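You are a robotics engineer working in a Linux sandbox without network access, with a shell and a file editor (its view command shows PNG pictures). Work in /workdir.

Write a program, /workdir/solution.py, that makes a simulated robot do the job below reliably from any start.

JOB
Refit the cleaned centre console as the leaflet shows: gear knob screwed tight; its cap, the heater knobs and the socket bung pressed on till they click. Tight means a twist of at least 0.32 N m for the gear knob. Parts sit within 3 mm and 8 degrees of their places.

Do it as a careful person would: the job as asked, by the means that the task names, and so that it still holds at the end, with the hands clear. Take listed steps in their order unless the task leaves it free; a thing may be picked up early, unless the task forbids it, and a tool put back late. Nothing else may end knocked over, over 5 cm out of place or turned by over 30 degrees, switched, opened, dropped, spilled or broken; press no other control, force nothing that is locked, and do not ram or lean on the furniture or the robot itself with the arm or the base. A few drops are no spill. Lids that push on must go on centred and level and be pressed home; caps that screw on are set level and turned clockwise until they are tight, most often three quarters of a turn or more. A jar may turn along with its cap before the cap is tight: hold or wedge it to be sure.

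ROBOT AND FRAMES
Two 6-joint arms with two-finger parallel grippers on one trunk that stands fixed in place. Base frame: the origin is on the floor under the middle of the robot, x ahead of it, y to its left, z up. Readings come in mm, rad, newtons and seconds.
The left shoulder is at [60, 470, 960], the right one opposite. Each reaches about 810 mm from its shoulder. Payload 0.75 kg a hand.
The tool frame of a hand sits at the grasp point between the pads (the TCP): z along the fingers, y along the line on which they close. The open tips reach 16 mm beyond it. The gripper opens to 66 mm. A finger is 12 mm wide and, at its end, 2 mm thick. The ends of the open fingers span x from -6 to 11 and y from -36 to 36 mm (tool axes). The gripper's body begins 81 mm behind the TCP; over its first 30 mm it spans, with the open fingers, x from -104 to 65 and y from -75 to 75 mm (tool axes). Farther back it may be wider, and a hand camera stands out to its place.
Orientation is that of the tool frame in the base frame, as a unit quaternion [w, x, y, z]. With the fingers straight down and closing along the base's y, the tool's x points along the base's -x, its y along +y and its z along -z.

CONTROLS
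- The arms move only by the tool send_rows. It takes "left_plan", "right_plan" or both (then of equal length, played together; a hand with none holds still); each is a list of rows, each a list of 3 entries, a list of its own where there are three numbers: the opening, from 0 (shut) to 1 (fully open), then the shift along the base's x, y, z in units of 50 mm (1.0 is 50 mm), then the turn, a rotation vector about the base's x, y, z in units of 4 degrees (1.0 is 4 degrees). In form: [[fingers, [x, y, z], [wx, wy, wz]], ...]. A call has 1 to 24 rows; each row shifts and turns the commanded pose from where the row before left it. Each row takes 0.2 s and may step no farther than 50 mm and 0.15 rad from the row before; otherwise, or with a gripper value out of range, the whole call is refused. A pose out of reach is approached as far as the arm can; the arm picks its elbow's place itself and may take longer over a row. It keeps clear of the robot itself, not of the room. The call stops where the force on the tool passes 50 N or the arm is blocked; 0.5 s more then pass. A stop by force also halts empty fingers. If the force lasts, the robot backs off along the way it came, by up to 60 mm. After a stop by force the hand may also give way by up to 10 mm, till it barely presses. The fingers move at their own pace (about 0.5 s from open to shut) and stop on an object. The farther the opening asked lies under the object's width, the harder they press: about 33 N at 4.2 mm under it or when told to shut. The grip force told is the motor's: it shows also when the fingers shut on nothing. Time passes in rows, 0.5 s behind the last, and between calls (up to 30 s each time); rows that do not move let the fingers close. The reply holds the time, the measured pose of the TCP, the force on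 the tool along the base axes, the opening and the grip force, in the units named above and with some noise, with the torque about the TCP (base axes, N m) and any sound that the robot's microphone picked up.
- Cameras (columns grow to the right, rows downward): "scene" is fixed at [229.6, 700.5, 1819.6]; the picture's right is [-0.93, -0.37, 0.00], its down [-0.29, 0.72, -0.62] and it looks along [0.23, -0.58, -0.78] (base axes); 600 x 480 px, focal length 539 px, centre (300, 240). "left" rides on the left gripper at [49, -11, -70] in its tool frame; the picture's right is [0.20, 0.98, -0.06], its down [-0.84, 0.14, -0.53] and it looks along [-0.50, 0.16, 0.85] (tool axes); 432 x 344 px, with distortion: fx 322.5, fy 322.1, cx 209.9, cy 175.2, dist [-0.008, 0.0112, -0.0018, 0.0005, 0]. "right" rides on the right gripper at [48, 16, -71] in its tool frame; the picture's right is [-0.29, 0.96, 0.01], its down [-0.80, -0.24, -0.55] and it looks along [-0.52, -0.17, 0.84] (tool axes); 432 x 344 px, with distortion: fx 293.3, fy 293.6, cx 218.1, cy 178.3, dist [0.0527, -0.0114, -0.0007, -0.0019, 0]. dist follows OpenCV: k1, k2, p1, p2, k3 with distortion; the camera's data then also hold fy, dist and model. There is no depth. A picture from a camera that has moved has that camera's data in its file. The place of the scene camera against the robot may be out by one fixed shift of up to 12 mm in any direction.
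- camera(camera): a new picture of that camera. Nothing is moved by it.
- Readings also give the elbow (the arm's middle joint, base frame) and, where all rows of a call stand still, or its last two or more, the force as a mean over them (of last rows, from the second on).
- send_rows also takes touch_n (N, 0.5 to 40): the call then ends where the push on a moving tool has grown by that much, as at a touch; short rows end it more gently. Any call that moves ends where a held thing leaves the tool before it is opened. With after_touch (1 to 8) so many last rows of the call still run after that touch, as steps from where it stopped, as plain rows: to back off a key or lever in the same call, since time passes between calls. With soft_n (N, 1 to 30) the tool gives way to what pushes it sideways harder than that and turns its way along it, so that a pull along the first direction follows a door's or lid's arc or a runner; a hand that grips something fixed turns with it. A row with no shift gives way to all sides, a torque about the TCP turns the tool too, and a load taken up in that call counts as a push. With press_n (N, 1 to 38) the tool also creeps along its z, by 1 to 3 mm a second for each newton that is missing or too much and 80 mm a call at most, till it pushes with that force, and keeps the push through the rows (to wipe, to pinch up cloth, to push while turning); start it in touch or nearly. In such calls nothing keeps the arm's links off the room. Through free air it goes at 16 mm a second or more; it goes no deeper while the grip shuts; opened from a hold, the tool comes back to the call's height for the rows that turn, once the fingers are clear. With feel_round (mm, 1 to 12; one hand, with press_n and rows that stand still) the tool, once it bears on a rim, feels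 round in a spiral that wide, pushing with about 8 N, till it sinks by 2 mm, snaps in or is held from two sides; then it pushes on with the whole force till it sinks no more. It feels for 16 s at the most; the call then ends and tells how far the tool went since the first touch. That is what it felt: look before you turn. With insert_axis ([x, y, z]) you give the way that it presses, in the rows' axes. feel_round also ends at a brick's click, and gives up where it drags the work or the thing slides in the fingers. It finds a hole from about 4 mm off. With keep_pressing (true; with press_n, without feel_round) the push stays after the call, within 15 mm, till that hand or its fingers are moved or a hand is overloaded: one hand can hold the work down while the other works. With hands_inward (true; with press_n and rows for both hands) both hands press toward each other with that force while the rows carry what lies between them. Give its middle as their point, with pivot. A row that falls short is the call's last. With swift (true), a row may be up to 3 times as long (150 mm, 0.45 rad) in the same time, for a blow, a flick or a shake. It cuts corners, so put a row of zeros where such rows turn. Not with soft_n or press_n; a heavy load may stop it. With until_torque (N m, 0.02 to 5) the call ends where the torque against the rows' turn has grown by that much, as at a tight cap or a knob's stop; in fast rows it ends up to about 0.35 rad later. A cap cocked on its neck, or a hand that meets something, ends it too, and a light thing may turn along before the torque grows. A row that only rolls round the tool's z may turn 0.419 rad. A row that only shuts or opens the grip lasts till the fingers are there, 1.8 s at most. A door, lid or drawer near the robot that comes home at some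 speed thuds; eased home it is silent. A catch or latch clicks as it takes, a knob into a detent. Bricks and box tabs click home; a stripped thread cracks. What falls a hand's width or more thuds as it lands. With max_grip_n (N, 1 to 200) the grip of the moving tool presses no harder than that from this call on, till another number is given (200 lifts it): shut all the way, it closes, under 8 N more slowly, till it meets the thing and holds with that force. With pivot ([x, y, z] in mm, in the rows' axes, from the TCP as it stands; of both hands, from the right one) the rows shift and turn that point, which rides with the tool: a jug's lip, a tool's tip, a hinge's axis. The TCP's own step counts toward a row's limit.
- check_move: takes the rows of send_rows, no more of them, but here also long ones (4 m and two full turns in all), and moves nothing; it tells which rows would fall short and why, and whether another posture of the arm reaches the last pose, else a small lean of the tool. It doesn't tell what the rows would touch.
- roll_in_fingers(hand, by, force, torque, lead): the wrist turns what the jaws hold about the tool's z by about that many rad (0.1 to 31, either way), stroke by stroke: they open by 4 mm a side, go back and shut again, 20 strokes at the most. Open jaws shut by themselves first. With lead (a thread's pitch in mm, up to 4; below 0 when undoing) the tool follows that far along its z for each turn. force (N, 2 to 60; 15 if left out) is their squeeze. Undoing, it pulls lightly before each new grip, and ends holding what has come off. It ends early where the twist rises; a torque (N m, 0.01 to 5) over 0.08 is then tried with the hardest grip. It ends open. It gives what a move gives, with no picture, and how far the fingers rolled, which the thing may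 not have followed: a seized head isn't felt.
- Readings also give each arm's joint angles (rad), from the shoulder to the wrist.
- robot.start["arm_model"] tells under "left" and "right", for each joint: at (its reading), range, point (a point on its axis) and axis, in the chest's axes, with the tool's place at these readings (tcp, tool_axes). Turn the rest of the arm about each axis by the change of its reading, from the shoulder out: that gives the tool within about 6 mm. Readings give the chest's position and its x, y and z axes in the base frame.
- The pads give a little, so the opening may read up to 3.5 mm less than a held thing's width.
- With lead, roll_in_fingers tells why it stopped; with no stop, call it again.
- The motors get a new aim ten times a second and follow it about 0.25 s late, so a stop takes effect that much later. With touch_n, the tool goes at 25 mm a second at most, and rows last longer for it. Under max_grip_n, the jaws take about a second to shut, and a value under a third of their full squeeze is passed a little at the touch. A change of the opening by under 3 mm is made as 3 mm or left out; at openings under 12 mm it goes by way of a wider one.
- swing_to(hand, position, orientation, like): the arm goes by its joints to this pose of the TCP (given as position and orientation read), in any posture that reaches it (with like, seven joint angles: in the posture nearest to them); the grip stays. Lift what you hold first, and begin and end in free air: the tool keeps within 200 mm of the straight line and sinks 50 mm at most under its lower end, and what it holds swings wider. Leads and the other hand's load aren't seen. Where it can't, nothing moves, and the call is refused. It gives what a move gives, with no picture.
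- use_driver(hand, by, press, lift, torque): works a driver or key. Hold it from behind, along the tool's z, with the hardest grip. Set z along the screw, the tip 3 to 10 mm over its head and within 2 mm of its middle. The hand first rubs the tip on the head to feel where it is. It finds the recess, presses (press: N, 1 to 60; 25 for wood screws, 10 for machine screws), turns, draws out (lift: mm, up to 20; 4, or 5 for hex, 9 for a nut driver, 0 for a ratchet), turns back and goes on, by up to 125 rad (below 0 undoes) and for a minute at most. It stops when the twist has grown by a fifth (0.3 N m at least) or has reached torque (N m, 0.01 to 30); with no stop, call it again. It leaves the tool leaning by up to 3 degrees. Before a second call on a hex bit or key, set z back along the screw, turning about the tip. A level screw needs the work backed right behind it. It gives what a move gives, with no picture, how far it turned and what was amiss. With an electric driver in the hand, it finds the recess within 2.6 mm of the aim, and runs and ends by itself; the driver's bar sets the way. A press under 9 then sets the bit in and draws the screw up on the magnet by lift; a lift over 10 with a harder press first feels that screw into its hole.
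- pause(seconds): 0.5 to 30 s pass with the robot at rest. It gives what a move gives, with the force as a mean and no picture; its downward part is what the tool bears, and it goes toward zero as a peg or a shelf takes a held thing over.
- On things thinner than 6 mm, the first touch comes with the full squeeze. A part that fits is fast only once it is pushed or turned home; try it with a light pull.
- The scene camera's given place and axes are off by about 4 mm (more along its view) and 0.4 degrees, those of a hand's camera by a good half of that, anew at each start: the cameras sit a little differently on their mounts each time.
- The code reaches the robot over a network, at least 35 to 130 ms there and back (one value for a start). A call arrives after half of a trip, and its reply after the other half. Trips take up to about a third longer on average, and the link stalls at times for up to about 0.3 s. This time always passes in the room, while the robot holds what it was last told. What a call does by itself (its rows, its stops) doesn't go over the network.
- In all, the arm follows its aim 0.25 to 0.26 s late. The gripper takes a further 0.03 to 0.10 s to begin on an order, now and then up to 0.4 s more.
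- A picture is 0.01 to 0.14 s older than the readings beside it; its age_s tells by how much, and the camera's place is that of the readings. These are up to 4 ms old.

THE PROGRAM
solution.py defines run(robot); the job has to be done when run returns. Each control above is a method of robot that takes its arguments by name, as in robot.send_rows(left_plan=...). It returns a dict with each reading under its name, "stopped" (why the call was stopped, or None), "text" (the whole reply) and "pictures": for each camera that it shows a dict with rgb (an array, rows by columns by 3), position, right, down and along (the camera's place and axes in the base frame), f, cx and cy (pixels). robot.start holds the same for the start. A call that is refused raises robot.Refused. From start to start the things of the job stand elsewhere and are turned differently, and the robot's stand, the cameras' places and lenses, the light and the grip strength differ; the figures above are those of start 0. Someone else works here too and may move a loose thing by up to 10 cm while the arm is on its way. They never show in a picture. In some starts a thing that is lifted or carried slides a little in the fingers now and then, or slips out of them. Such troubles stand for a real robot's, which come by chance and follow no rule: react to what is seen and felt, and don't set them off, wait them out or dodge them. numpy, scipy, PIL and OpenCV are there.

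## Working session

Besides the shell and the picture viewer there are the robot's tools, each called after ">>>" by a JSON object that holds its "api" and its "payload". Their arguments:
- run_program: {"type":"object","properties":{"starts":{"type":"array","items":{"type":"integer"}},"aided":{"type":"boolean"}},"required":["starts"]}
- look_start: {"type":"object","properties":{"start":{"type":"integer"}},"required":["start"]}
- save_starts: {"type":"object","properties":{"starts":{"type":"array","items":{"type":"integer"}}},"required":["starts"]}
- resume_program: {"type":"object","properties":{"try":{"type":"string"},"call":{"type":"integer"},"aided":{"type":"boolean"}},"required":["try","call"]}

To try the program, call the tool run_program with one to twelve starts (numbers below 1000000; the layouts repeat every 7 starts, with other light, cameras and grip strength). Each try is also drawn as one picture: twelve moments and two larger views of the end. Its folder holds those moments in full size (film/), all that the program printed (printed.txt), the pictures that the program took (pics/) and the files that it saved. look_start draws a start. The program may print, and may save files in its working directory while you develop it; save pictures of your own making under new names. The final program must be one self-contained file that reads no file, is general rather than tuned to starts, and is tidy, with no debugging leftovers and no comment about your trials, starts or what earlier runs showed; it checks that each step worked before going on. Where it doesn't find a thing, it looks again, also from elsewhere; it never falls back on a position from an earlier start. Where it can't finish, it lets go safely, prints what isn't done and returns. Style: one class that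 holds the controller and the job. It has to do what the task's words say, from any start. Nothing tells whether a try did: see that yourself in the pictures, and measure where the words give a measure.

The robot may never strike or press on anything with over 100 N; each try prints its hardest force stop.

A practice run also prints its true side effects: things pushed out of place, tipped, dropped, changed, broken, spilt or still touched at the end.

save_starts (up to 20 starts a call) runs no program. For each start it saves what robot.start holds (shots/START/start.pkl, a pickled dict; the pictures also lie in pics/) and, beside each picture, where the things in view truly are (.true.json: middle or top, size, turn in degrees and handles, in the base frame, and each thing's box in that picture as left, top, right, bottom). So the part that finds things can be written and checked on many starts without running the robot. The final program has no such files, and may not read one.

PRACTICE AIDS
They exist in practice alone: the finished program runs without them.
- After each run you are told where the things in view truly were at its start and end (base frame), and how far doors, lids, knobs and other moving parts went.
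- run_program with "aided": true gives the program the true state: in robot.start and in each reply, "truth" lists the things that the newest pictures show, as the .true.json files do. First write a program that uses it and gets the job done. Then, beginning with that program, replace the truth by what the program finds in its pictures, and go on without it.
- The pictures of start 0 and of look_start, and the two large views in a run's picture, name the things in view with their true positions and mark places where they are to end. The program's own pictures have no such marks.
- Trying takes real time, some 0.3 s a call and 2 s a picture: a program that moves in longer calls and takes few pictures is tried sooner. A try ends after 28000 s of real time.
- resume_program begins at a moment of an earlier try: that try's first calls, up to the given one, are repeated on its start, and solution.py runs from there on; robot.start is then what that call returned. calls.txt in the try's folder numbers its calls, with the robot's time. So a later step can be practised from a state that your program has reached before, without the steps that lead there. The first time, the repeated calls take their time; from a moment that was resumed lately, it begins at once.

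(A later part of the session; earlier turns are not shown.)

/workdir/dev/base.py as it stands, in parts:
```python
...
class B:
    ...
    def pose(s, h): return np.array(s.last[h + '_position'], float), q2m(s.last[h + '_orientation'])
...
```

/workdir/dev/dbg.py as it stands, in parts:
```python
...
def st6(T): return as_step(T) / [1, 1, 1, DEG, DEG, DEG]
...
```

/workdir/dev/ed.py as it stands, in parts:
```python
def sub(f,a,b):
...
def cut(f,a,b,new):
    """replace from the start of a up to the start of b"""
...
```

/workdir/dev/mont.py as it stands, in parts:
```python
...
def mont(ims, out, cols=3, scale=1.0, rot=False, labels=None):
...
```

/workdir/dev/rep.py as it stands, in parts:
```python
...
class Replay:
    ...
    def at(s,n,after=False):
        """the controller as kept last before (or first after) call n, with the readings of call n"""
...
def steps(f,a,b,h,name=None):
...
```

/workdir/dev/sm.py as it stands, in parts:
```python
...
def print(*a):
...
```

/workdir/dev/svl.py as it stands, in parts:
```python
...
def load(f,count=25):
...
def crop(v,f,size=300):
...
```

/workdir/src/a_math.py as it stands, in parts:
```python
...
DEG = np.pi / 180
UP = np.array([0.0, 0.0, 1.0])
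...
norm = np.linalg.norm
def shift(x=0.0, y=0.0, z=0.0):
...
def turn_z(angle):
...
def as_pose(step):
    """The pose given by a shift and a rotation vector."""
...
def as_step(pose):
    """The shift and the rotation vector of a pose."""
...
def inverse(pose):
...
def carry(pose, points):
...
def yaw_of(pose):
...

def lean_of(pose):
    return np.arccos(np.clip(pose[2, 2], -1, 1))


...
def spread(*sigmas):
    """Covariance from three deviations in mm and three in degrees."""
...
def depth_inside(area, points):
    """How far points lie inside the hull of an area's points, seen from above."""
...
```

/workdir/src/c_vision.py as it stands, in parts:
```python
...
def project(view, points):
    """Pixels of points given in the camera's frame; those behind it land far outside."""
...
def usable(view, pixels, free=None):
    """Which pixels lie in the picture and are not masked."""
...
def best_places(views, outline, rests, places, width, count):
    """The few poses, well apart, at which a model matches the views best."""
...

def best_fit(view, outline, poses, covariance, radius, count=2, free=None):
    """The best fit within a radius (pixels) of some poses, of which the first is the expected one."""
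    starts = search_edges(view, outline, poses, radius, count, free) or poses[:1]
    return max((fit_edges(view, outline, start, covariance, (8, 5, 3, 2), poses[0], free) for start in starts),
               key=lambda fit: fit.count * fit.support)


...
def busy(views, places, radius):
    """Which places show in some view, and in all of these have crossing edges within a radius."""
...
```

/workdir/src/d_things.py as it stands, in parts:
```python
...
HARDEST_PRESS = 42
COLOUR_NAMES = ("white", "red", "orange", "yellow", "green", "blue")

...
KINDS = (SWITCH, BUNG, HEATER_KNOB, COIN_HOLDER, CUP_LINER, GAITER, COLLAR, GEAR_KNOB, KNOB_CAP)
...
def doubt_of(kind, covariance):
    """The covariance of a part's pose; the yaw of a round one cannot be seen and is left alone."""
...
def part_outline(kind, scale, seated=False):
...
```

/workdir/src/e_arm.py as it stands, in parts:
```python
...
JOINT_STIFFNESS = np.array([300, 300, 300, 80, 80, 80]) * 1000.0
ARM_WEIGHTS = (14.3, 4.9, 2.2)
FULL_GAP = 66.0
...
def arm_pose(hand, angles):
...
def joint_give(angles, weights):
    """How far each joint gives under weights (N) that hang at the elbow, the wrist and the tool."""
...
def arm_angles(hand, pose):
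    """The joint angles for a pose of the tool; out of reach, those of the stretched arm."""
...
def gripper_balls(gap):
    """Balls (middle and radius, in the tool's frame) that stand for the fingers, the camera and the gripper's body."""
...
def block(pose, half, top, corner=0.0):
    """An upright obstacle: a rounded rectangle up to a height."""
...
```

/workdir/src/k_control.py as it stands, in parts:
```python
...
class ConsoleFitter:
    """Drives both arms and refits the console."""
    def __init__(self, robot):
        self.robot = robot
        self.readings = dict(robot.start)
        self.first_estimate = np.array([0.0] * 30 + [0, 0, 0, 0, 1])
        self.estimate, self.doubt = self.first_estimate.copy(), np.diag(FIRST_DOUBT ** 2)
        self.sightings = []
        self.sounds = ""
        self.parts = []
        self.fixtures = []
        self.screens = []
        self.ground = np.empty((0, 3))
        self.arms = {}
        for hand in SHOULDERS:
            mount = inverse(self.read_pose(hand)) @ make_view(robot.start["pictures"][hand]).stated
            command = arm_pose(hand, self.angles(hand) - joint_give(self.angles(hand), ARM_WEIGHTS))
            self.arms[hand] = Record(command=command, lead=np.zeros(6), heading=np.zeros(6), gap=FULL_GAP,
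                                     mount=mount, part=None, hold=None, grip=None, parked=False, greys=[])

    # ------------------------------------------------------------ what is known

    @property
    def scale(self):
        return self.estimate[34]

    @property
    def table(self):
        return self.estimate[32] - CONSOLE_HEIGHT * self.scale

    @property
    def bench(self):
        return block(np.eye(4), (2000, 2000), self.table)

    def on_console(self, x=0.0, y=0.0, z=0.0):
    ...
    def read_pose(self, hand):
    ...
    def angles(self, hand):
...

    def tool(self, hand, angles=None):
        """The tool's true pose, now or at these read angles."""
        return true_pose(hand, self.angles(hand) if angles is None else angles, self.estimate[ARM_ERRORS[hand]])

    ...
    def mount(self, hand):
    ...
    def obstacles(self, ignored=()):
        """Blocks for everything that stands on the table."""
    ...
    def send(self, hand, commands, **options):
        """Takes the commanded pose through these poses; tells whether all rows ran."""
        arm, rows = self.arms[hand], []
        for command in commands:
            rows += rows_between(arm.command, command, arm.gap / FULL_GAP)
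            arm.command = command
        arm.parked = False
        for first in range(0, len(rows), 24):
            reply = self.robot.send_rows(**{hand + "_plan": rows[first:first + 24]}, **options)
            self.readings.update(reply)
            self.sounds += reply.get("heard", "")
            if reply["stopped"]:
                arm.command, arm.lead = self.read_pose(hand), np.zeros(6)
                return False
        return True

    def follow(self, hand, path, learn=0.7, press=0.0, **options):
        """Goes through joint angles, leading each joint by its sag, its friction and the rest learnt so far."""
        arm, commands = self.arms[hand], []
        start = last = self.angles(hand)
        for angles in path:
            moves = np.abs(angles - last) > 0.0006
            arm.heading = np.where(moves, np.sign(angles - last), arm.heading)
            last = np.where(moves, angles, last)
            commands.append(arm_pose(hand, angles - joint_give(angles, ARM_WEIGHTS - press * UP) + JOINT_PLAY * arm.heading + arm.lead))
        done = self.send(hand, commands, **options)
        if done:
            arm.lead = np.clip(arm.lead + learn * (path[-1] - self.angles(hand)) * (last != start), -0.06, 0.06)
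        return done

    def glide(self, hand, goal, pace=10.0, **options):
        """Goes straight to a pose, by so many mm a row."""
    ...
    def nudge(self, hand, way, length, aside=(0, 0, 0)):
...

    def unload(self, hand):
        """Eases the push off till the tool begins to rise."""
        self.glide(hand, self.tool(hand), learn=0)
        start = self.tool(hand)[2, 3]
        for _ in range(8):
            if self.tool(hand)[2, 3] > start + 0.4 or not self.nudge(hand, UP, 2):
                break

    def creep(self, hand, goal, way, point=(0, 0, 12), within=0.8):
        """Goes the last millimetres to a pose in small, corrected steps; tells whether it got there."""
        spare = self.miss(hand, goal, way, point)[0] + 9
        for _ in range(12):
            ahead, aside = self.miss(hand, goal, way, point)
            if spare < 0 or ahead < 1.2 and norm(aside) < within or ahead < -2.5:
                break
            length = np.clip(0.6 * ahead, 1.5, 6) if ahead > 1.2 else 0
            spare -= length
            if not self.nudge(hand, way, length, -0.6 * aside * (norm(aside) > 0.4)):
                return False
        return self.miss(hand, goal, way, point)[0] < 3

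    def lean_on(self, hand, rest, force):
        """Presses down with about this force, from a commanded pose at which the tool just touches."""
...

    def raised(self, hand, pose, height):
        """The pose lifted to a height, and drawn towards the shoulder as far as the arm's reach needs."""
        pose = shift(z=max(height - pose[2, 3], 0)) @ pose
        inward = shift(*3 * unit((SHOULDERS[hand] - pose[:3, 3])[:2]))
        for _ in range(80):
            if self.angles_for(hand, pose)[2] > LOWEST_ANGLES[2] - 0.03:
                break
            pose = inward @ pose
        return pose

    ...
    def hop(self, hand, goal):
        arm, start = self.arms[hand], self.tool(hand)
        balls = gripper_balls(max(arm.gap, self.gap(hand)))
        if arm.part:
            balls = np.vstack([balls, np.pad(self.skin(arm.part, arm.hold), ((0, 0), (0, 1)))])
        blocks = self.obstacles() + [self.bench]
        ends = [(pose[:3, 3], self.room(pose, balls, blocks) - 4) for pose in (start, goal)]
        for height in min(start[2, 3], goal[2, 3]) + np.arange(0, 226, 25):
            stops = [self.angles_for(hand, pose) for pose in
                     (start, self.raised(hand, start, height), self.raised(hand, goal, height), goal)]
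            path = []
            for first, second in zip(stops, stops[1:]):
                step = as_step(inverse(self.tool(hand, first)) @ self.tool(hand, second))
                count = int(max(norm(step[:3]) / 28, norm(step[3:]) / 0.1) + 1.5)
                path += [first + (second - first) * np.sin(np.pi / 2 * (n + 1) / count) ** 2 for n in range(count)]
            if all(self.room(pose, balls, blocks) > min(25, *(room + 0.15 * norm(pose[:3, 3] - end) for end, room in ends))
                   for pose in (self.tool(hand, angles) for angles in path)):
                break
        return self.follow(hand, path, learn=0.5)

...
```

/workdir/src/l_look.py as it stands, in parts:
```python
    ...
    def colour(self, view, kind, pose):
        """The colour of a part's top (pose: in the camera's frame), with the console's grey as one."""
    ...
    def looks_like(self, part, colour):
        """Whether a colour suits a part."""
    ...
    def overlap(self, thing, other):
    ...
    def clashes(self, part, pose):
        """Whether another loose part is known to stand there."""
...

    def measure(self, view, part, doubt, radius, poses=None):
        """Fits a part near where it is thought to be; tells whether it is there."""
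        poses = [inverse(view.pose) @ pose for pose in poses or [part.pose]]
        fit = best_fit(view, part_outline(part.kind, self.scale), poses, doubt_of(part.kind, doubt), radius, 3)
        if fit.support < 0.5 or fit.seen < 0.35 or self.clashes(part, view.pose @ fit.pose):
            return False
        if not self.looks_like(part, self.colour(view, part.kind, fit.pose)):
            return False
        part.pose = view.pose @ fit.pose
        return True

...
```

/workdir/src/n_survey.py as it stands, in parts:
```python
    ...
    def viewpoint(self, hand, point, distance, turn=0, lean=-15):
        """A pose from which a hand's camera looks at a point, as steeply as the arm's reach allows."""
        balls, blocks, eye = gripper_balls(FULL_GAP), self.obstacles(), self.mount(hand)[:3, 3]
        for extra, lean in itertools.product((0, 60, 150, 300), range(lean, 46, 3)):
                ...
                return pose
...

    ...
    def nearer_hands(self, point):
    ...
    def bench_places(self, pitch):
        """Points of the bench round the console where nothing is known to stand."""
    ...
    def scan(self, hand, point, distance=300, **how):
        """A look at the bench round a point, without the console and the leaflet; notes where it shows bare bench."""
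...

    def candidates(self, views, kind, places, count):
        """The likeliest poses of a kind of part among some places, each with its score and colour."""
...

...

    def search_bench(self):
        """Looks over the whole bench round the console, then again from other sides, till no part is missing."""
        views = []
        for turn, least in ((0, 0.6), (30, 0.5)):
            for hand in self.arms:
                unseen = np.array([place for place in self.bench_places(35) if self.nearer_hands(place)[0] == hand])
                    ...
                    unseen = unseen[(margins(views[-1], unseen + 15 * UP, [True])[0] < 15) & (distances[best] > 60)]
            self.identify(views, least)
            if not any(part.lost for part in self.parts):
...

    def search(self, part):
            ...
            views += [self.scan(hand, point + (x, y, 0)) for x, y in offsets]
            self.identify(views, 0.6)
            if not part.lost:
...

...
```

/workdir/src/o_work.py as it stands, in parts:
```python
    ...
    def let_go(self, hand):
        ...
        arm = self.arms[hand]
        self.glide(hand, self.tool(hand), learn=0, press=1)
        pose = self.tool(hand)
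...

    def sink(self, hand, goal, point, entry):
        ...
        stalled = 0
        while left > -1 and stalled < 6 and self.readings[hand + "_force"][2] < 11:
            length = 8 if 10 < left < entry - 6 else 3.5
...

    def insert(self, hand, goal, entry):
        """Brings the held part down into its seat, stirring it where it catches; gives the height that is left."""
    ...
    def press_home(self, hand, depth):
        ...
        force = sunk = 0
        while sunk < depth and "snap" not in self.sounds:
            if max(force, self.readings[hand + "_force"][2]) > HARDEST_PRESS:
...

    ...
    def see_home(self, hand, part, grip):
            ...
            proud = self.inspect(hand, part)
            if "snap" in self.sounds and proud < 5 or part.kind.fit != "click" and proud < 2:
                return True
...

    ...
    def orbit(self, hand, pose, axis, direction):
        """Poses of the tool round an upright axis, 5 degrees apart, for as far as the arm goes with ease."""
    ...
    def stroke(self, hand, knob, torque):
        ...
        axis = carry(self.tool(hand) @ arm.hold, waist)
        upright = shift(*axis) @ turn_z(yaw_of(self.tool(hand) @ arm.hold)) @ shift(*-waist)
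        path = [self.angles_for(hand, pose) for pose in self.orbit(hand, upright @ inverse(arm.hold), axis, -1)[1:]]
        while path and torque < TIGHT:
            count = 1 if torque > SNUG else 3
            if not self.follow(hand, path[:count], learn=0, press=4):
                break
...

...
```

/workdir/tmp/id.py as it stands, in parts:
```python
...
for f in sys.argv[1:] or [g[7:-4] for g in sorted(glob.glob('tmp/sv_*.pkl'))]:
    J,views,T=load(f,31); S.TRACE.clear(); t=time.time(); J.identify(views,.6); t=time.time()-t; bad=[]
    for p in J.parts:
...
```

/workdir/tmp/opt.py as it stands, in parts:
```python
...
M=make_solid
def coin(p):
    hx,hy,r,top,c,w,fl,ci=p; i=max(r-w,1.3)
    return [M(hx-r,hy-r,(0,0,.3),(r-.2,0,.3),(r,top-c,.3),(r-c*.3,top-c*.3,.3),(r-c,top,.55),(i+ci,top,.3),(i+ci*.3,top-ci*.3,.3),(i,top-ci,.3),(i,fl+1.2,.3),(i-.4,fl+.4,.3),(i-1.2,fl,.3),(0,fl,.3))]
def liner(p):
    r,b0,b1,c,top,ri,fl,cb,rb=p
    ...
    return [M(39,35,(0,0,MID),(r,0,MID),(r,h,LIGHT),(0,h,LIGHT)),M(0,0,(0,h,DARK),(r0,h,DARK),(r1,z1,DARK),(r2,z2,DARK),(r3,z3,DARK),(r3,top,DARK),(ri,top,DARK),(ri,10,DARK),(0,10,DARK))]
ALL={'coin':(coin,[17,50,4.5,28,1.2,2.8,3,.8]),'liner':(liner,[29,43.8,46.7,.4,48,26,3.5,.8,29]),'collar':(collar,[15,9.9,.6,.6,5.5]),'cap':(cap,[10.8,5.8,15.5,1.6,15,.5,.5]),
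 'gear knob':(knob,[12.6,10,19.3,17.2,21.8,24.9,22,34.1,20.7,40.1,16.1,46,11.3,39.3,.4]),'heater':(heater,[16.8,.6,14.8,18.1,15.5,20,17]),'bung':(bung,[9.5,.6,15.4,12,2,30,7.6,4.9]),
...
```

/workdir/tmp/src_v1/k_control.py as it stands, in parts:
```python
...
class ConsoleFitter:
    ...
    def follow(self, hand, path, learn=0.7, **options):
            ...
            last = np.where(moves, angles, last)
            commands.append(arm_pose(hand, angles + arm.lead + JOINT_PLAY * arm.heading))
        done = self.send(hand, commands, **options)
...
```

```bash
cd /workdir && for s in 2 5; do grep -E "cand" runs/025_start$s/trace.txt | head -12 | tr -s ' ' | tr '\n' '|'; echo; done; grep -E "^   (gaiter|white)" runs/025_start2/trace.txt; awk '/  screw/,0' runs/025_start5/trace.txt | grep -E "turn|inspect|console" | cut -c5-150 | awk 'NR<5||NR>20'; cat > tmp/t.py <<'E'
import sys; sys.path.insert(0,'dev')
from rep import *
R=Replay('025_start3'); steps(R,1256,1266,'right','knob cap')
E
python tmp/t.py
```

```text
 cand 28 switch 15203 0.94 0.93 0.91 0.88 0.88 0.66 0.65 0.60| cand 28 socket bung 14786 0.88 0.43 0.42| cand 28 heater knob 18199 0.93 0.93 0.48 0.48| cand 28 coin holder 32135 0.54 0.46 0.42| cand 28 cup liner 26016 0.80 0.78 0.38 0.33| cand 28 gaiter 30632 0.65 0.28 0.27| cand 28 collar 16169 0.88 0.57 0.56| cand 28 gear knob 22349 0.83 0.34 0.31| cand 28 knob cap 16743 0.78 0.66 0.63| cand 54 coin holder 28289 0.60 0.52 0.45| cand 1 switch 3474 0.90 0.47 0.36|
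 cand 30 switch 21038 0.88 0.88 0.87 0.85 0.80 0.74 0.65 0.65| cand 30 socket bung 20480 0.74 0.49 0.47| cand 30 heater knob 24339 0.79 0.79 0.59 0.50| cand 30 coin holder 35557 0.57 0.56 0.49| cand 30 cup liner 30771 0.85 0.85 0.42 0.41| cand 30 gaiter 34079 0.81 0.34 0.32| cand 30 collar 22282 0.82 0.59 0.55| cand 30 gear knob 27819 0.83 0.39 0.37| cand 30 knob cap 22934 0.84 0.68 0.55| cand 55 coin holder 31869 0.69 0.59 0.54| cand 1 gear knob 3741 0.31 0.23 0.23| cand 5 gear knob 9546 0.29 0.29 0.24|
   white switch False [477.  328.7 741.3] -52 [180 176 193]
   gaiter False [ 596.6 -407.4  739.7] -155 [29 29 28]
turn 817 -35 [ 0.5 -0.  65.8] [-12. -17.  -1.] [10, 13, 18] 40.8
turn 833 -119 [ 3.9 -2.2 66.9] [-17. -23.   2.] [11, 10, 7, 8, 11, 10, 8, 8] 40.2
turn 849 -119 [ 6.9 -4.9 65.3] [-16. -24.  -0.] [20, 10, 9, 8, 6, 11, 13, 14] 40.8
turn 865 -118 [ 9.2 -5.7 64.4] [-14. -23.  -1.] [17, 8, 10, 6, 10, 9, 16, 21] 40.2
turn 1085 0 [ 50.4 -47.7  59.4] [-9. -7.  1.] [] 40.8
turn 1100 -86 [ 50.5 -46.9  58.8] [-14. -22.  -1.] [10, 15, 20, 24, 15, 3] 40.0
turn 1110 0 [ 50.8 -47.6  58.7] [ 4.  5. -1.] [] 40.8
turn 1118 0 [ 50.5 -47.9  59.1] [-5. -3.  3.] [] 40.5
turn 1129 -86 [ 50.8 -46.8  58.4] [-13. -22.   1.] [9, 20, 23, 22, 18, 9] 40.8
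turn 1136 0 [ 50.7 -47.7  58.8] [ 2.  2. -1.] [] 40.8
turn 1141 0 [ 50.6 -47.9  58.7] [ 1.  1. -0.] [] 40.8
turn 1147 0 [ 50.1 -48.1  58.7] [ 8.  9. -0.] [] 40.8
turn 1155 -34 [ 50.2 -44.   58. ] [-2. -8. -0.] [56, 28, 83] 38.9
console 1160 False [0. 0. 0.] sup 0.35 n 58 
inspect 1160 inf [ 49.8 -47.6   0.7] lean 0 0.28 0.83 0.83 0.55 0.83 seen 1.00 TRUE-est [48.5 48.8 -1.1] tilt 0
1256 2 0 [-2.43 -1.57 -6.41] [ 526.87 -145.18  884.11] [-6. -4. 14.] 27.9 
1257 2 0 [-2.5  -1.63 -6.34] [ 526.75 -145.29  884.19] [-5. -4. 15.] 27.9 
1258 2 0 [-2.55 -1.66 -6.19] [ 526.97 -145.29  884.  ] [ 1.  0. 22.] 27.9 
1259 2 0 [-2.65 -1.71 -6.44] [ 526.85 -145.29  884.08] [-2. -2. 23.] 27.9 
1260 2 0 [-2.67 -1.74 -6.07] [ 526.75 -145.39  884.09] [ 2.  1. 25.] 27.9 
1261 2 0 [-2.74 -1.8  -6.09] [ 526.54 -145.58  883.58] [-1. -1. 26.] 27.9 snap
1262 2 0 [17.13 14.79 59.02] [ 526.4  -145.46  885.24] [ 9.  4. -1.] 27.7 pop
1263 3 42 [0. 0. 0.] [ 526.49 -145.99  885.01] [-0. -0.  0.] 42.8 
1264 5 42 [-14.68 -16.23  35.54] [ 510.55 -155.69  918.  ] [10.  7. -2.] 42.8 
1265 4 66 [-10.78  -9.93   1.73] [ 499.07 -166.34  919.63] [ 9.  7. -1.] 65.7 
1266 cam [([528.0, -146.0, 880.0], 0)]
```

```bash
cd /workdir && cat >> dev/rep.py <<'E'
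def joints(R,a,b,h):
    """command less reading less sag, in mrad, for each call from a kept state on"""
    J=R.at(a); C=J.arms[h].command.copy(); print('lead',np.round(J.arms[h].lead*1000)); last=J.angles(h)
    for n in range(a+1,b+1):
        k,kw,r=R.log[n]; J.readings.update(r); p=kw.get(h+'_plan')
        if not p: continue
        for x in p: C[:3,3]+=np.array(x[1])*50; C[:3,:3]=Rotation.from_rotvec(np.array(x[2])*4*DEG).as_matrix()@C[:3,:3]
        q=J.angles(h); print(n,len(p),'dq',np.round((q-last)*1000).astype(int),'err',np.round((arm_angles(h,C)-q+joint_give(q,ARM_WEIGHTS))*1000).astype(int),carry(J.tool(h),[3,0,3]).round(1),np.round(r[h+'_force']).astype(int),r[h+'_finger_gap']); last=q
E
cat > tmp/t.py <<'E'
import sys; sys.path.insert(0,'dev')
from rep import *
R=Replay('025_start5'); joints(R,841,865,'right')
E
python tmp/t.py; for s in 3 7 8; do awk '/  screw/,0' runs/025_start$s/trace.txt | grep -E "turn" | cut -c5-150 | sed -n '2p;10p;$p'; done
```

```text
lead [  4. -27.  60. -11. -34. -18.]
842 3 dq [  27 -208  409   28 -354   63] err [ 11 -31  68 -25 -36 -15] [493.    4.9 884.5] [18 15 -3] 40.8
843 3 dq [  50 -122  228  -25 -291  168] err [  6 -17  45 -37 -17   9] [490.5   4.4 885.7] [17 14 -4] 40.8
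844 3 dq [  61  -67  128 -159 -240  337] err [  7 -13  35 -59  -4  38] [489.5   3.5 886.1] [15 13 -5] 40.8
845 3 dq [  68  -22   46 -540 -126  735] err [ 10 -13  31 -37   7  18] [489.8   1.9 884.6] [15 13 -2] 40.8
846 3 dq [  68   14  -30 -590   95  778] err [ 13  17  15 -12   7   3] [489.6   0.9 884.6] [-5 -9  1] 40.8
847 3 dq [  64   54 -102 -230  219  413] err [12 20 10 -1  5 -4] [489.6   1.4 884.8] [ -4 -11   0] 40.8
848 3 dq [  52  101 -189  -50  279  213] err [ 8 20  9  5 -8 -7] [489.9   1.4 884.6] [-10 -15   0] 40.8
849 3 dq [  32  185 -352   10  331   89] err [  6   3  36  14 -28  10] [492.3   3.1 884.3] [-16 -24   0] 40.8
850 1 dq [  1   8 -16  -2   8 -19] err [  8 -21  68  -6 -40   5] [493.    3.7 884.7] [-3 -5  0] 40.8
851 3 dq [  4  -1   3 -23  -9 -14] err [  4 -20  65  17 -30  20] [494.1   5.7 887.3] [ 3  6 -1] 65.6
852 24 dq [ -425     7   -49  1581    34 -2782] err [  1 -12  75 -17 -38 -33] [495.    4.9 893.2] [-19 -12   0] 65.6
854 1 dq [  0  14 -10  -2  15  -9] err [  1 -22  95 -14 -52 -35] [493.    3.9 887.1] [-18 -12   0] 65.6
855 1 dq [  0   6 -10  -1   0   1] err [  1 -27 108 -13 -52 -39] [494.3   4.2 886.3] [8 4 2] 65.6
856 1 dq [-1 -3 16  3 -2 -6] err [  2 -23  94 -16 -44 -35] [492.7   3.1 883.1] [6 5 2] 65.6
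857 3 dq [ 0  1  0  2  2 -4] err [  2 -23  94 -19 -46 -31] [492.    3.2 883. ] [-7 -4  1] 40.5
858 3 dq [  27 -183  354   19 -323   89] err [  9 -29  69 -17 -37 -17] [491.7   3.  883.5] [19 16 -4] 40.5
859 3 dq [  50 -118  223  -21 -291  170] err [  5 -17  47 -30 -16   5] [489.5   2.9 884.6] [16 14 -5] 40.5
860 3 dq [  58  -69  132 -143 -238  320] err [  8 -10  31 -66  -4  50] [488.1   0.9 885. ] [14 14 -6] 40.5
861 3 dq [  66  -19   39 -519 -125  716] err [ 13 -13  33 -68   4  53] [489.1   0.2 883.8] [14 13  0] 40.5
862 3 dq [  70    8  -18 -626   82  820] err [ 15  21   6 -15  16   5] [488.1  -1.5 883.5] [-4 -8  0] 40.2
863 3 dq [  65   55 -103 -237  226  421] err [13 22  5  4  6 -7] [488.7  -1.5 883.1] [ -6 -13   0] 40.2
864 3 dq [  52  100 -189  -47  281  204] err [  9  20   7   7 -10   0] [489.2  -1.4 882.8] [-12 -18   1] 40.2
865 3 dq [  33  178 -337    9  323   95] err [  6   3  33  18 -27  14] [491.8   0.8 882.5] [-14 -23  -1] 40.2
turn 974 -119 [-0.8  2.5 65.9] [3. 1. 0.] [13, 11, 13, 13, 14, 15, 12, 17] 39.9
turn 1086 -119 [-0.1 -1.2 62. ] [17. 10.  1.] [14, 15, 16, 13, 12, 13, 15, 11] 39.9
turn 1216 -13 [ 0.2 -3.3 57.8] [-15. -11.   2.] [90] 39.7
turn 751 -110 [ 0.6 -0.9 68.2] [ -7. -12.   1.] [19, 13, 8, 11, 13, 13, 14, 20] 45.0
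turn 865 -110 [ 0.2 -0.7 64.9] [ -7. -12.   5.] [16, 16, 13, 10, 12, 1, 13, 13] 45.9
turn 1058 -39 [ 0.9 -0.4 58.1] [10.  4.  2.] [16, 46, 73, 108] 45.9
turn 686 -120 [-0.3  0.1 66.9] [-1. -2.  6.] [18, 12, 17, 15, 12, 16, 15, 18] 42.0
turn 791 -120 [-0.2  1.1 63.2] [-16. -16.   1.] [17, 15, 14, 14, 16, 14, 19, 18] 41.7
turn 930 -38 [-0.5  0.5 57.5] [18. 11.  2.] [18, 56, 78, 107] 41.7
```

```bash
cd /workdir && cat > tmp/t.py <<'E'
import sys; sys.path.insert(0,'dev')
from rep import *
np.set_printoptions(precision=2)
def jac(h,q):
    T=arm_pose(h,q); out=[]
    for e in np.eye(6):
        U=arm_pose(h,q+1e-5*e); out.append(np.r_[U[:3,3]-T[:3,3],T[:3,:3]@as_step(inverse(T)@U)[3:]]/1e-5)
    return np.array(out)
for f in ('025_start8','025_start7','025_start3'):
  R=Replay(f); J=ConsoleFitter(Record(start=R.log[0][2]))
  for h in ('left','right'):
    C=J.arms[h].command.copy(); X=[];Y=[];JJ=[];D=[];last=J.angles(h); RR=[];NN=[]
    for k,kw,r in R.log[1:]:
        p=kw.get(h+'_plan')
        if not p: continue
        J.readings.update(r)
        for x in p: C[:3,3]+=np.array(x[1])*50; C[:3,:3]=Rotation.from_rotvec(np.array(x[2])*4*DEG).as_matrix()@C[:3,:3]
        q=J.angles(h); j=jac(h,q); d=q-last; last=q
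        if q[2]<.75 or q[4]<.4: continue
        X.append(-1000*j@np.r_[r[h+'_force'],1000*np.array(r[h+'_ft_torque'])]/JOINT_STIFFNESS); Y.append((arm_angles(h,C)-q+joint_give(q,ARM_WEIGHTS))*1000); D.append(d); NN.append(len(p))
        B=np.eye(6); B[3:,3:]=C[:3,:3]; JJ.append(1000*np.linalg.inv(j.T)@B)
    X,Y,JJ,D=map(np.array,(X,Y,JJ,D)); ok=np.abs(Y-X).max(1)<40
    off=np.linalg.lstsq(JJ[ok].reshape(-1,6),(Y-X)[ok].ravel(),rcond=None)[0]; Y=Y-JJ@off; free=(np.array(NN)>8)
    print(f,h,len(X),ok.sum(),'off',off[:3],'slope',(X*Y)[ok].sum(0)/(Y*Y)[ok].sum(0),'res',1.48*np.median(np.abs(Y-X),0),'play',np.median(np.abs(Y[free]),0))
E
python tmp/t.py
```

```text
025_start8 left 248 240 off [-0.41 -0.76 -0.14] slope [0.13 0.64 0.62 0.15 1.2  0.03] res [ 5.04 10.29  7.4   3.26 17.93  4.27] play [ 4.94 11.68  5.13  2.38  4.13  3.2 ]
025_start8 right 350 333 off [-0.77  0.54 -2.44] slope [0.13 0.72 0.68 0.   0.47 0.1 ] res [ 4.68 10.03  7.84  4.02 16.34  4.59] play [ 4.72 13.44  6.7   2.27  4.99  4.04]
025_start7 left 335 287 off [ 1.07 -1.04 -1.45] slope [0.13 0.39 0.32 0.15 0.93 0.08] res [ 5.55 12.38  8.29  4.05 21.85  4.16] play [ 5.74 14.28  5.47  2.23  4.89  3.69]
025_start7 right 469 418 off [-1.27  0.39 -1.66] slope [0.36 0.45 0.52 0.07 0.33 0.09] res [ 3.55 13.25  7.38  6.42 28.98  7.28] play [ 4.12 11.13  4.98  4.53  6.43  5.26]
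025_start3 left 344 316 off [ 0.14 -1.06 -0.06] slope [0.2  0.55 0.67 0.14 1.08 0.07] res [ 6.83 13.97  8.2   4.32 22.53  4.04] play [ 6.28 12.89  7.79  1.71  5.47  3.9 ]
025_start3 right 538 468 off [-0.23 -2.09 -2.7 ] slope [0.09 0.64 0.57 0.05 1.08 0.05] res [ 5.41 12.27  9.25  5.5  20.12  5.71] play [ 4.92 15.29  7.51  3.65  5.65  4.54]
```

```bash
cd /workdir && python tmp/grab.py 025_start2 025_start5 025_start8 >/dev/null; python tmp/cases.py 025_start2 025_start3 025_start5 025_start7 025_start8 > /dev/null; cat > tmp/t.py <<'E'
import sys; sys.path.insert(0,'dev')
from svl import *
ims=[];L=[]
for f,nm in (('025_start2','coin holder'),('025_start5','coin holder'),('025_start2','white switch')):
    J,views,T=load(f,30); t=[t for t in T if t[0]==nm][0]; kind=[k for k in KINDS if k.name==t[1]][0]; n=0
    for v in views:
        e=inverse(v.pose)@t[2]
        if not usable(v,project(v,e[:3,3])) or norm(e[:3,3])>450: continue
        fit=best_fit(v,part_outline(kind,J.scale),[e],spread(4,4,1.5,.3,.3,8),8)
        if fit.seen>.5 and n<4: n+=1; ims.append(crop(v,fit,250)); L.append('%.2f d%.0f %s'%(fit.support,norm(e[:3,3]),st6(inverse(e)@fit.pose)[:3].round()))
mont(ims,'tmp/m.png',6,1,True,L)
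E
python tmp/t.py
```

```text
(no output)
```

View /workdir/tmp/m.png

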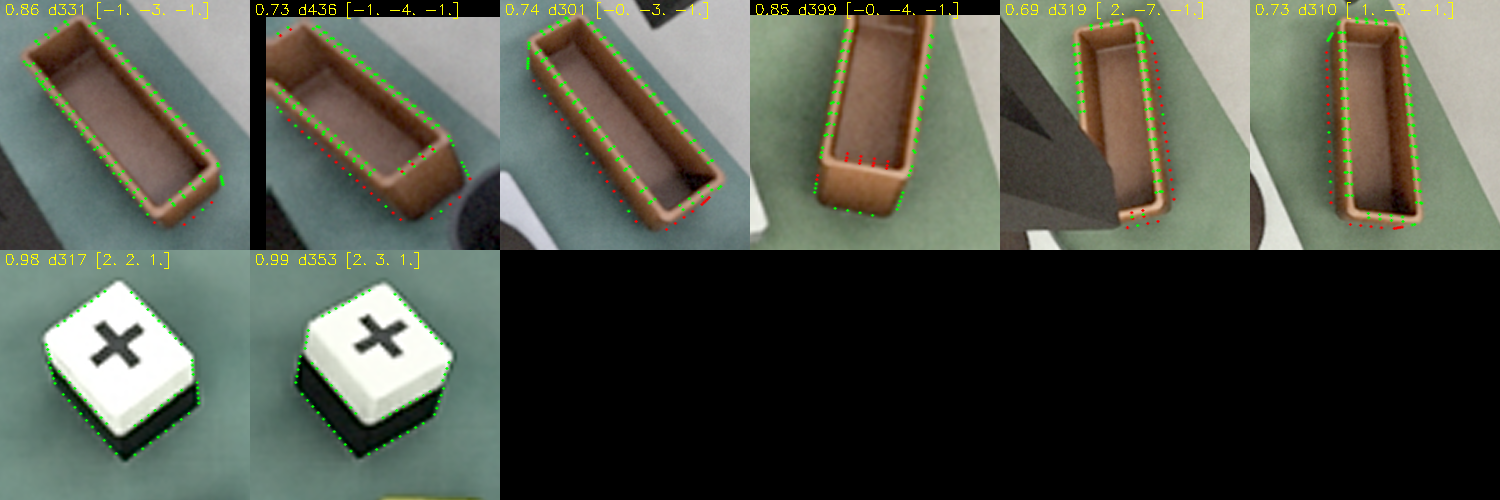

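```bash
cd /workdir && cat > tmp/e.py <<'E'
import sys; sys.path.insert(0,'dev')
from ed import *
cut('tmp/opt.py','def coin','def liner','''def coin(p):
    hx,hy,r,top,c,w,cb,cz=p; i=max(r-w,1.3)
    return [M(hx-r,hy-r,(0,0,.3),(r-cb,0,.3),(r,cz,.3),(r,top-c,.3),(r-c,top,.45),(i,top,.3),(i,4.2,.3),(i-.4,3.4,.3),(i-1.2,3,.3),(0,3,.3))]
''')
sub('tmp/opt.py','[17,50,4.5,28,1.2,2.8,3,.8]','[17,50,4.9,29.2,.7,2.6,2.4,2.4]')
# survey
cut('src/n_survey.py','    def candidates(','    def search_bench','''    def rate(self, views, kind, pose):
        """A thing of some kind near a pose: where exactly it stands, its colour and how well it fits the views."""
        outline, doubt = part_outline(kind, self.scale), doubt_of(kind, spread(4, 4, 1.5, 0.3, 0.3, 8))
        thing, fits = Record(kind=kind, pose=pose, colour=np.zeros(3), score=0), []
        for view in views:
            poses = [inverse(view.pose) @ pose @ turn_z(turn * DEG) for turn in ([0] if kind.round else (0, -5, 5))]
            if usable(view, project(view, poses[0][:3, 3])) and norm(poses[0][:3, 3]) < view.range:
                fits.append((view, best_fit(view, outline, poses, doubt, 6, 1, reaches=(4, 2))))
        weights = np.array([fit.seen * (fit.seen > 0.5) * (300 / norm(fit.pose[:3, 3])) ** 2 for _, fit in fits])
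        supports = weights * [fit.support for _, fit in fits]
        if supports.any():
            view, fit = fits[supports.argmax()]
            thing.pose, thing.score = upright(view.pose @ fit.pose), supports.sum() / (weights.sum() + 0.08)
            thing.colour = np.average([self.colour(view, kind, fit.pose) for view, fit in fits], axis=0, weights=supports)
        return thing

    def candidates(self, views, kind, places, count):
        """The likeliest things of one kind among some places."""
        rests = [turn_z(yaw_of(self.on_console()) + turn * DEG) for turn in ([0] if kind.round else np.arange(-82.5, 90, 15))]
        poses = best_places(views, part_outline(kind, self.scale), rests, places, 2, count)
        return [self.rate(views, kind, pose @ turn) for pose in poses for turn in kind.lookalikes]

    def share(self, parts, things):
        """Pairs of a part and a thing that may be it, each at a spot of its own, such that they match best in all."""
        things, spots = sorted(things, key=lambda thing: -thing.score), {}
        for thing in things:
            spots.setdefault(next(n for n, other in enumerate(things) if self.overlap(thing, other)), []).append(thing)
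        choices = [[next((thing for thing in spot if thing.kind is part.kind and self.looks_like(part, thing.colour)
                          and not self.clashes(part, thing.pose)), Record(score=0)) for spot in spots.values()] for part in parts]
        gains = np.array([[max(thing.score - POSSIBLE, 0) for thing in row] for row in choices])
        return [(parts[row], choices[row][column]) for row, column in zip(*linear_sum_assignment(-gains)) if gains[row, column]]

    def identify(self, views):
        """Finds lost parts in some views, with a closer look at those in doubt."""
        bench, lost, things = self.bench_places(3.5), [part for part in self.parts if part.lost], []
        bench = bench[depth_inside(self.ground, bench) > -5]
        for kind in KINDS:
            count = sum(part.kind is kind for part in lost)
            places = bench[busy(views, bench + kind.height * UP, kind.half.max() + 6)] if count else []
            if len(places):
                things += self.candidates(views, kind, places, 2 * count + 5)
        checked = []
        while doubtful := [thing for _, thing in self.share(lost, things) if thing.score < SURE and id(thing) not in checked]:
            point = doubtful[0].pose[:3, 3]
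            views = views + [self.scan(self.nearer_hands(point)[0], point, 200)]
            for thing in [thing for thing in things if self.overlap(thing, doubtful[0])]:
                vars(thing).update(vars(self.rate(views, thing.kind, thing.pose)))
                checked.append(id(thing))
        for part, thing in self.share(lost, [thing for thing in things if thing.score > LIKELY]):
            part.pose, part.lost = thing.pose, False
            part.colour = thing.colour if part.colour is None else part.colour

''')
sub('src/n_survey.py','''        views = []
        for turn, least in ((0, 0.6), (30, 0.5)):
''','''        for turn in (0, 30, -30):
            views = []
''')
sub('src/n_survey.py','self.identify(views, least)','self.identify(views)')
sub('src/n_survey.py','self.identify(views, 0.6)','self.identify(views)')
sub('src/n_survey.py','gripper_balls(FULL_GAP), self.obstacles(), self.mount(hand)[:3, 3]','gripper_balls(FULL_GAP), self.obstacles() + [self.bench(40)], self.mount(hand)[:3, 3]')
sub('src/k_control.py','''    @property
    def bench(self):
        return block(np.eye(4), (2000, 2000), self.table)''','''    def bench(self, margin=0):
        return block(np.eye(4), (2000, 2000), self.table + margin)''')
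sub('src/k_control.py','[self.bench]','[self.bench()]'); sub('src/m_plan.py','[self.bench]','[self.bench()]')
sub('src/d_things.py','COLOUR_NAMES =','POSSIBLE, LIKELY, SURE = 0.48, 0.6, 0.75  # shares of an outline that lie on edges\nCOLOUR_NAMES =')
sub('src/d_things.py','''                  skin=''','''                  lookalikes=[np.eye(4)] + [turn_z(90 * DEG)] * bool(1 < half.max() / half.min() < 1.5),
                  skin=''')
sub('src/a_math.py','def lean_of','''def upright(pose):
    return shift(*pose[:3, 3]) @ turn_z(yaw_of(pose))


def lean_of''')
sub('src/o_work.py','''        upright = shift(*axis) @ turn_z(yaw_of(self.tool(hand) @ arm.hold)) @ shift(*-waist)
''','''        level = upright(self.tool(hand) @ arm.hold @ shift(*waist)) @ shift(*-waist)
''')
sub('src/o_work.py','self.orbit(hand, upright @','self.orbit(hand, level @')
sub('src/c_vision.py','radius, count=2, free=None):','radius, count=2, free=None, reaches=(8, 5, 3, 2)):')
sub('src/c_vision.py','covariance, (8, 5, 3, 2), poses[0], free)','covariance, reaches, poses[0], free)')
cut('src/l_look.py','    def measure(','        if fit.support < 0.5 or','''    def measure(self, view, part, doubt, radius):
        """Fits a part near where it is thought to be; tells whether it is there."""
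        outline, doubt = part_outline(part.kind, self.scale), doubt_of(part.kind, doubt)
        fit = max((best_fit(view, outline, [inverse(view.pose) @ part.pose @ turn], doubt, radius, 3) for turn in part.kind.lookalikes),
                  key=lambda fit: fit.support)
''')
# command tracking
sub('src/k_control.py','command=command, lead=np.zeros(6), heading','command=command, heading')
sub('src/k_control.py','arm.command, arm.lead = self.read_pose(hand), np.zeros(6)','arm.command = self.read_pose(hand)')
sub('src/k_control.py','"""Goes through joint angles, leading each joint by its sag, its friction and the rest learnt so far."""','"""Goes through joint angles, leading each joint by its sag and its friction; what is missed is made up next time."""')
sub('src/k_control.py',' * arm.heading + arm.lead))',' * arm.heading))')
sub('src/k_control.py','''            arm.lead = np.clip(arm.lead + learn * (path[-1] - self.angles(hand)) * (last != start), -0.06, 0.06)
''','''            reached = self.read_pose(hand)
            meant = arm_pose(hand, self.angles(hand) + learn * (path[-1] - self.angles(hand)) * (last != start))
            missed = as_step(inverse(meant) @ reached)
            arm.command = arm.command @ as_pose(missed / max(1, norm(missed[:3]) / 8, norm(missed[3:]) / 0.04))
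''')
cut('src/k_control.py','    def unload(','    def creep','')
sub('src/k_control.py','''    def raised(''','''    def ease(self, hand):
        """Takes the push off, but not so far that the hand would pull."""
        for _ in range(4):
            if self.push(hand) > 7:
                self.lean_on(hand, self.arms[hand].command, 0.9 * (5 - self.push(hand)))

    def unload(self, hand):
        """Takes the push off till the tool begins to rise."""
        self.ease(hand)
        start = self.tool(hand)[2, 3]
        for _ in range(8):
            if self.tool(hand)[2, 3] > start + 0.4 or not self.nudge(hand, UP, 2):
                break

    def raised(''')
sub('src/k_control.py','''    def tool(self''','''    def push(self, hand):
        return self.readings[hand + "_force"][2]

    def tool(self''')
s=open('src/o_work.py').read().replace('self.readings[hand + "_force"][2]','self.push(hand)').replace('"snap" not in self.sounds','not self.clicked').replace('"snap" in self.sounds','self.clicked'); open('src/o_work.py','w').write(s)
sub('src/k_control.py','''    def bench(''','''    @property
    def clicked(self):
        return self.sounds.rfind("snap") > self.sounds.rfind("pop")

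    def bench(''')
sub('src/o_work.py','self.glide(hand, self.tool(hand), learn=0, press=1)','self.ease(hand)')
sub('src/o_work.py','learn=0, press=4','learn=0, press=7')
sub('dev/rep.py',"print('lead',np.round(J.arms[h].lead*1000)); ","")
sub('tmp/id.py','J.identify(views,.6)','J.scan=lambda h,p,d:(print("close",p.round(),end=" "),views[0])[1]; J.identify(views)')
E
python tmp/e.py; python dev/build.py dev/dbg.py; python tmp/opt.py coin
```

```text
coin 16 [0.68 0.83] -> [16.9 49.3  5.8 29.   0.7  2.4  2.4  3.2] [0.72 0.85]
```

```bash
cd /workdir; ls; ls src dev tmp runs | head -150; wc -l src/*
```

```text
dev
pics
runs
shots
solution.py
src
start0
tmp
dev:
base.py
build.py
dbg.py
ed.py
geo.py
lib.py
mont.py
rep.py
sm.py
svl.py
x1.py
x2.py
x3.py
x4.py
x5.py
x6.py
x7.py
x8.py
x9.py

runs:
002_start1
003_start0
004_start0
005_start0
005_start1
005_start2
005_start3
005_start4
005_start5
006_start1
007_start1
008_start1
009_start0
009_start1
009_start4
010_start1
011_start1
011_start5
012_start1
013_start5
014_start0
014_start1
015_start0
016_start0
017_start10
017_start11
017_start12
017_start13
017_start15
017_start7
017_start9
018_start1
019_start1
020_start0
020_start1
021_start1
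022_start0
023_start1
023_start2
023_start3
023_start4
023_start5
023_start6
023_start7
024_start7
025_start2
025_start3
025_start4
025_start5
025_start7
025_start8

src:
a_math.py
b_shapes.py
c_vision.py
d_things.py
e_arm.py
k_control.py
l_look.py
m_plan.py
n_survey.py
o_work.py

tmp:
a.py
b.py
cal.pkl
cal.py
cal2.py
cap.pkl
cap.py
cases.py
col.py
cons.pkl
cons.py
cs_020_start0.pkl
cs_020_start1.pkl
cs_023_start1.pkl
cs_023_start3.pkl
cs_023_start4.pkl
cs_023_start6.pkl
cs_023_start7.pkl
cs_025_start2.pkl
cs_025_start3.pkl
cs_025_start5.pkl
cs_025_start7.pkl
cs_025_start8.pkl
depth.py
det.py
e.py
err.py
err2.py
fc.py
find.py
fing.py
grab.py
id.py
leaf.py
m.png
m2.png
mounts.pkl
o1.txt
o2.txt
opt.py
parts.py
parts2.py
plan.py
prof
prof.py
sag.py
servo.py
show.py
src_v1
sv.py
sv_020_start0.pkl
sv_023_start1.pkl
sv_023_start3.pkl
sv_023_start4.pkl
sv_023_start6.pkl
sv_023_start7.pkl
sv_025_start2.pkl
sv_025_start5.pkl
sv_025_start8.pkl
sw.py
t.py
tq.py
  117 src/a_math.py
  160 src/b_shapes.py
  257 src/c_vision.py
  141 src/d_things.py
  136 src/e_arm.py
  232 src/k_control.py
  144 src/l_look.py
   77 src/m_plan.py
  216 src/n_survey.py
  248 src/o_work.py
 1728 total
```

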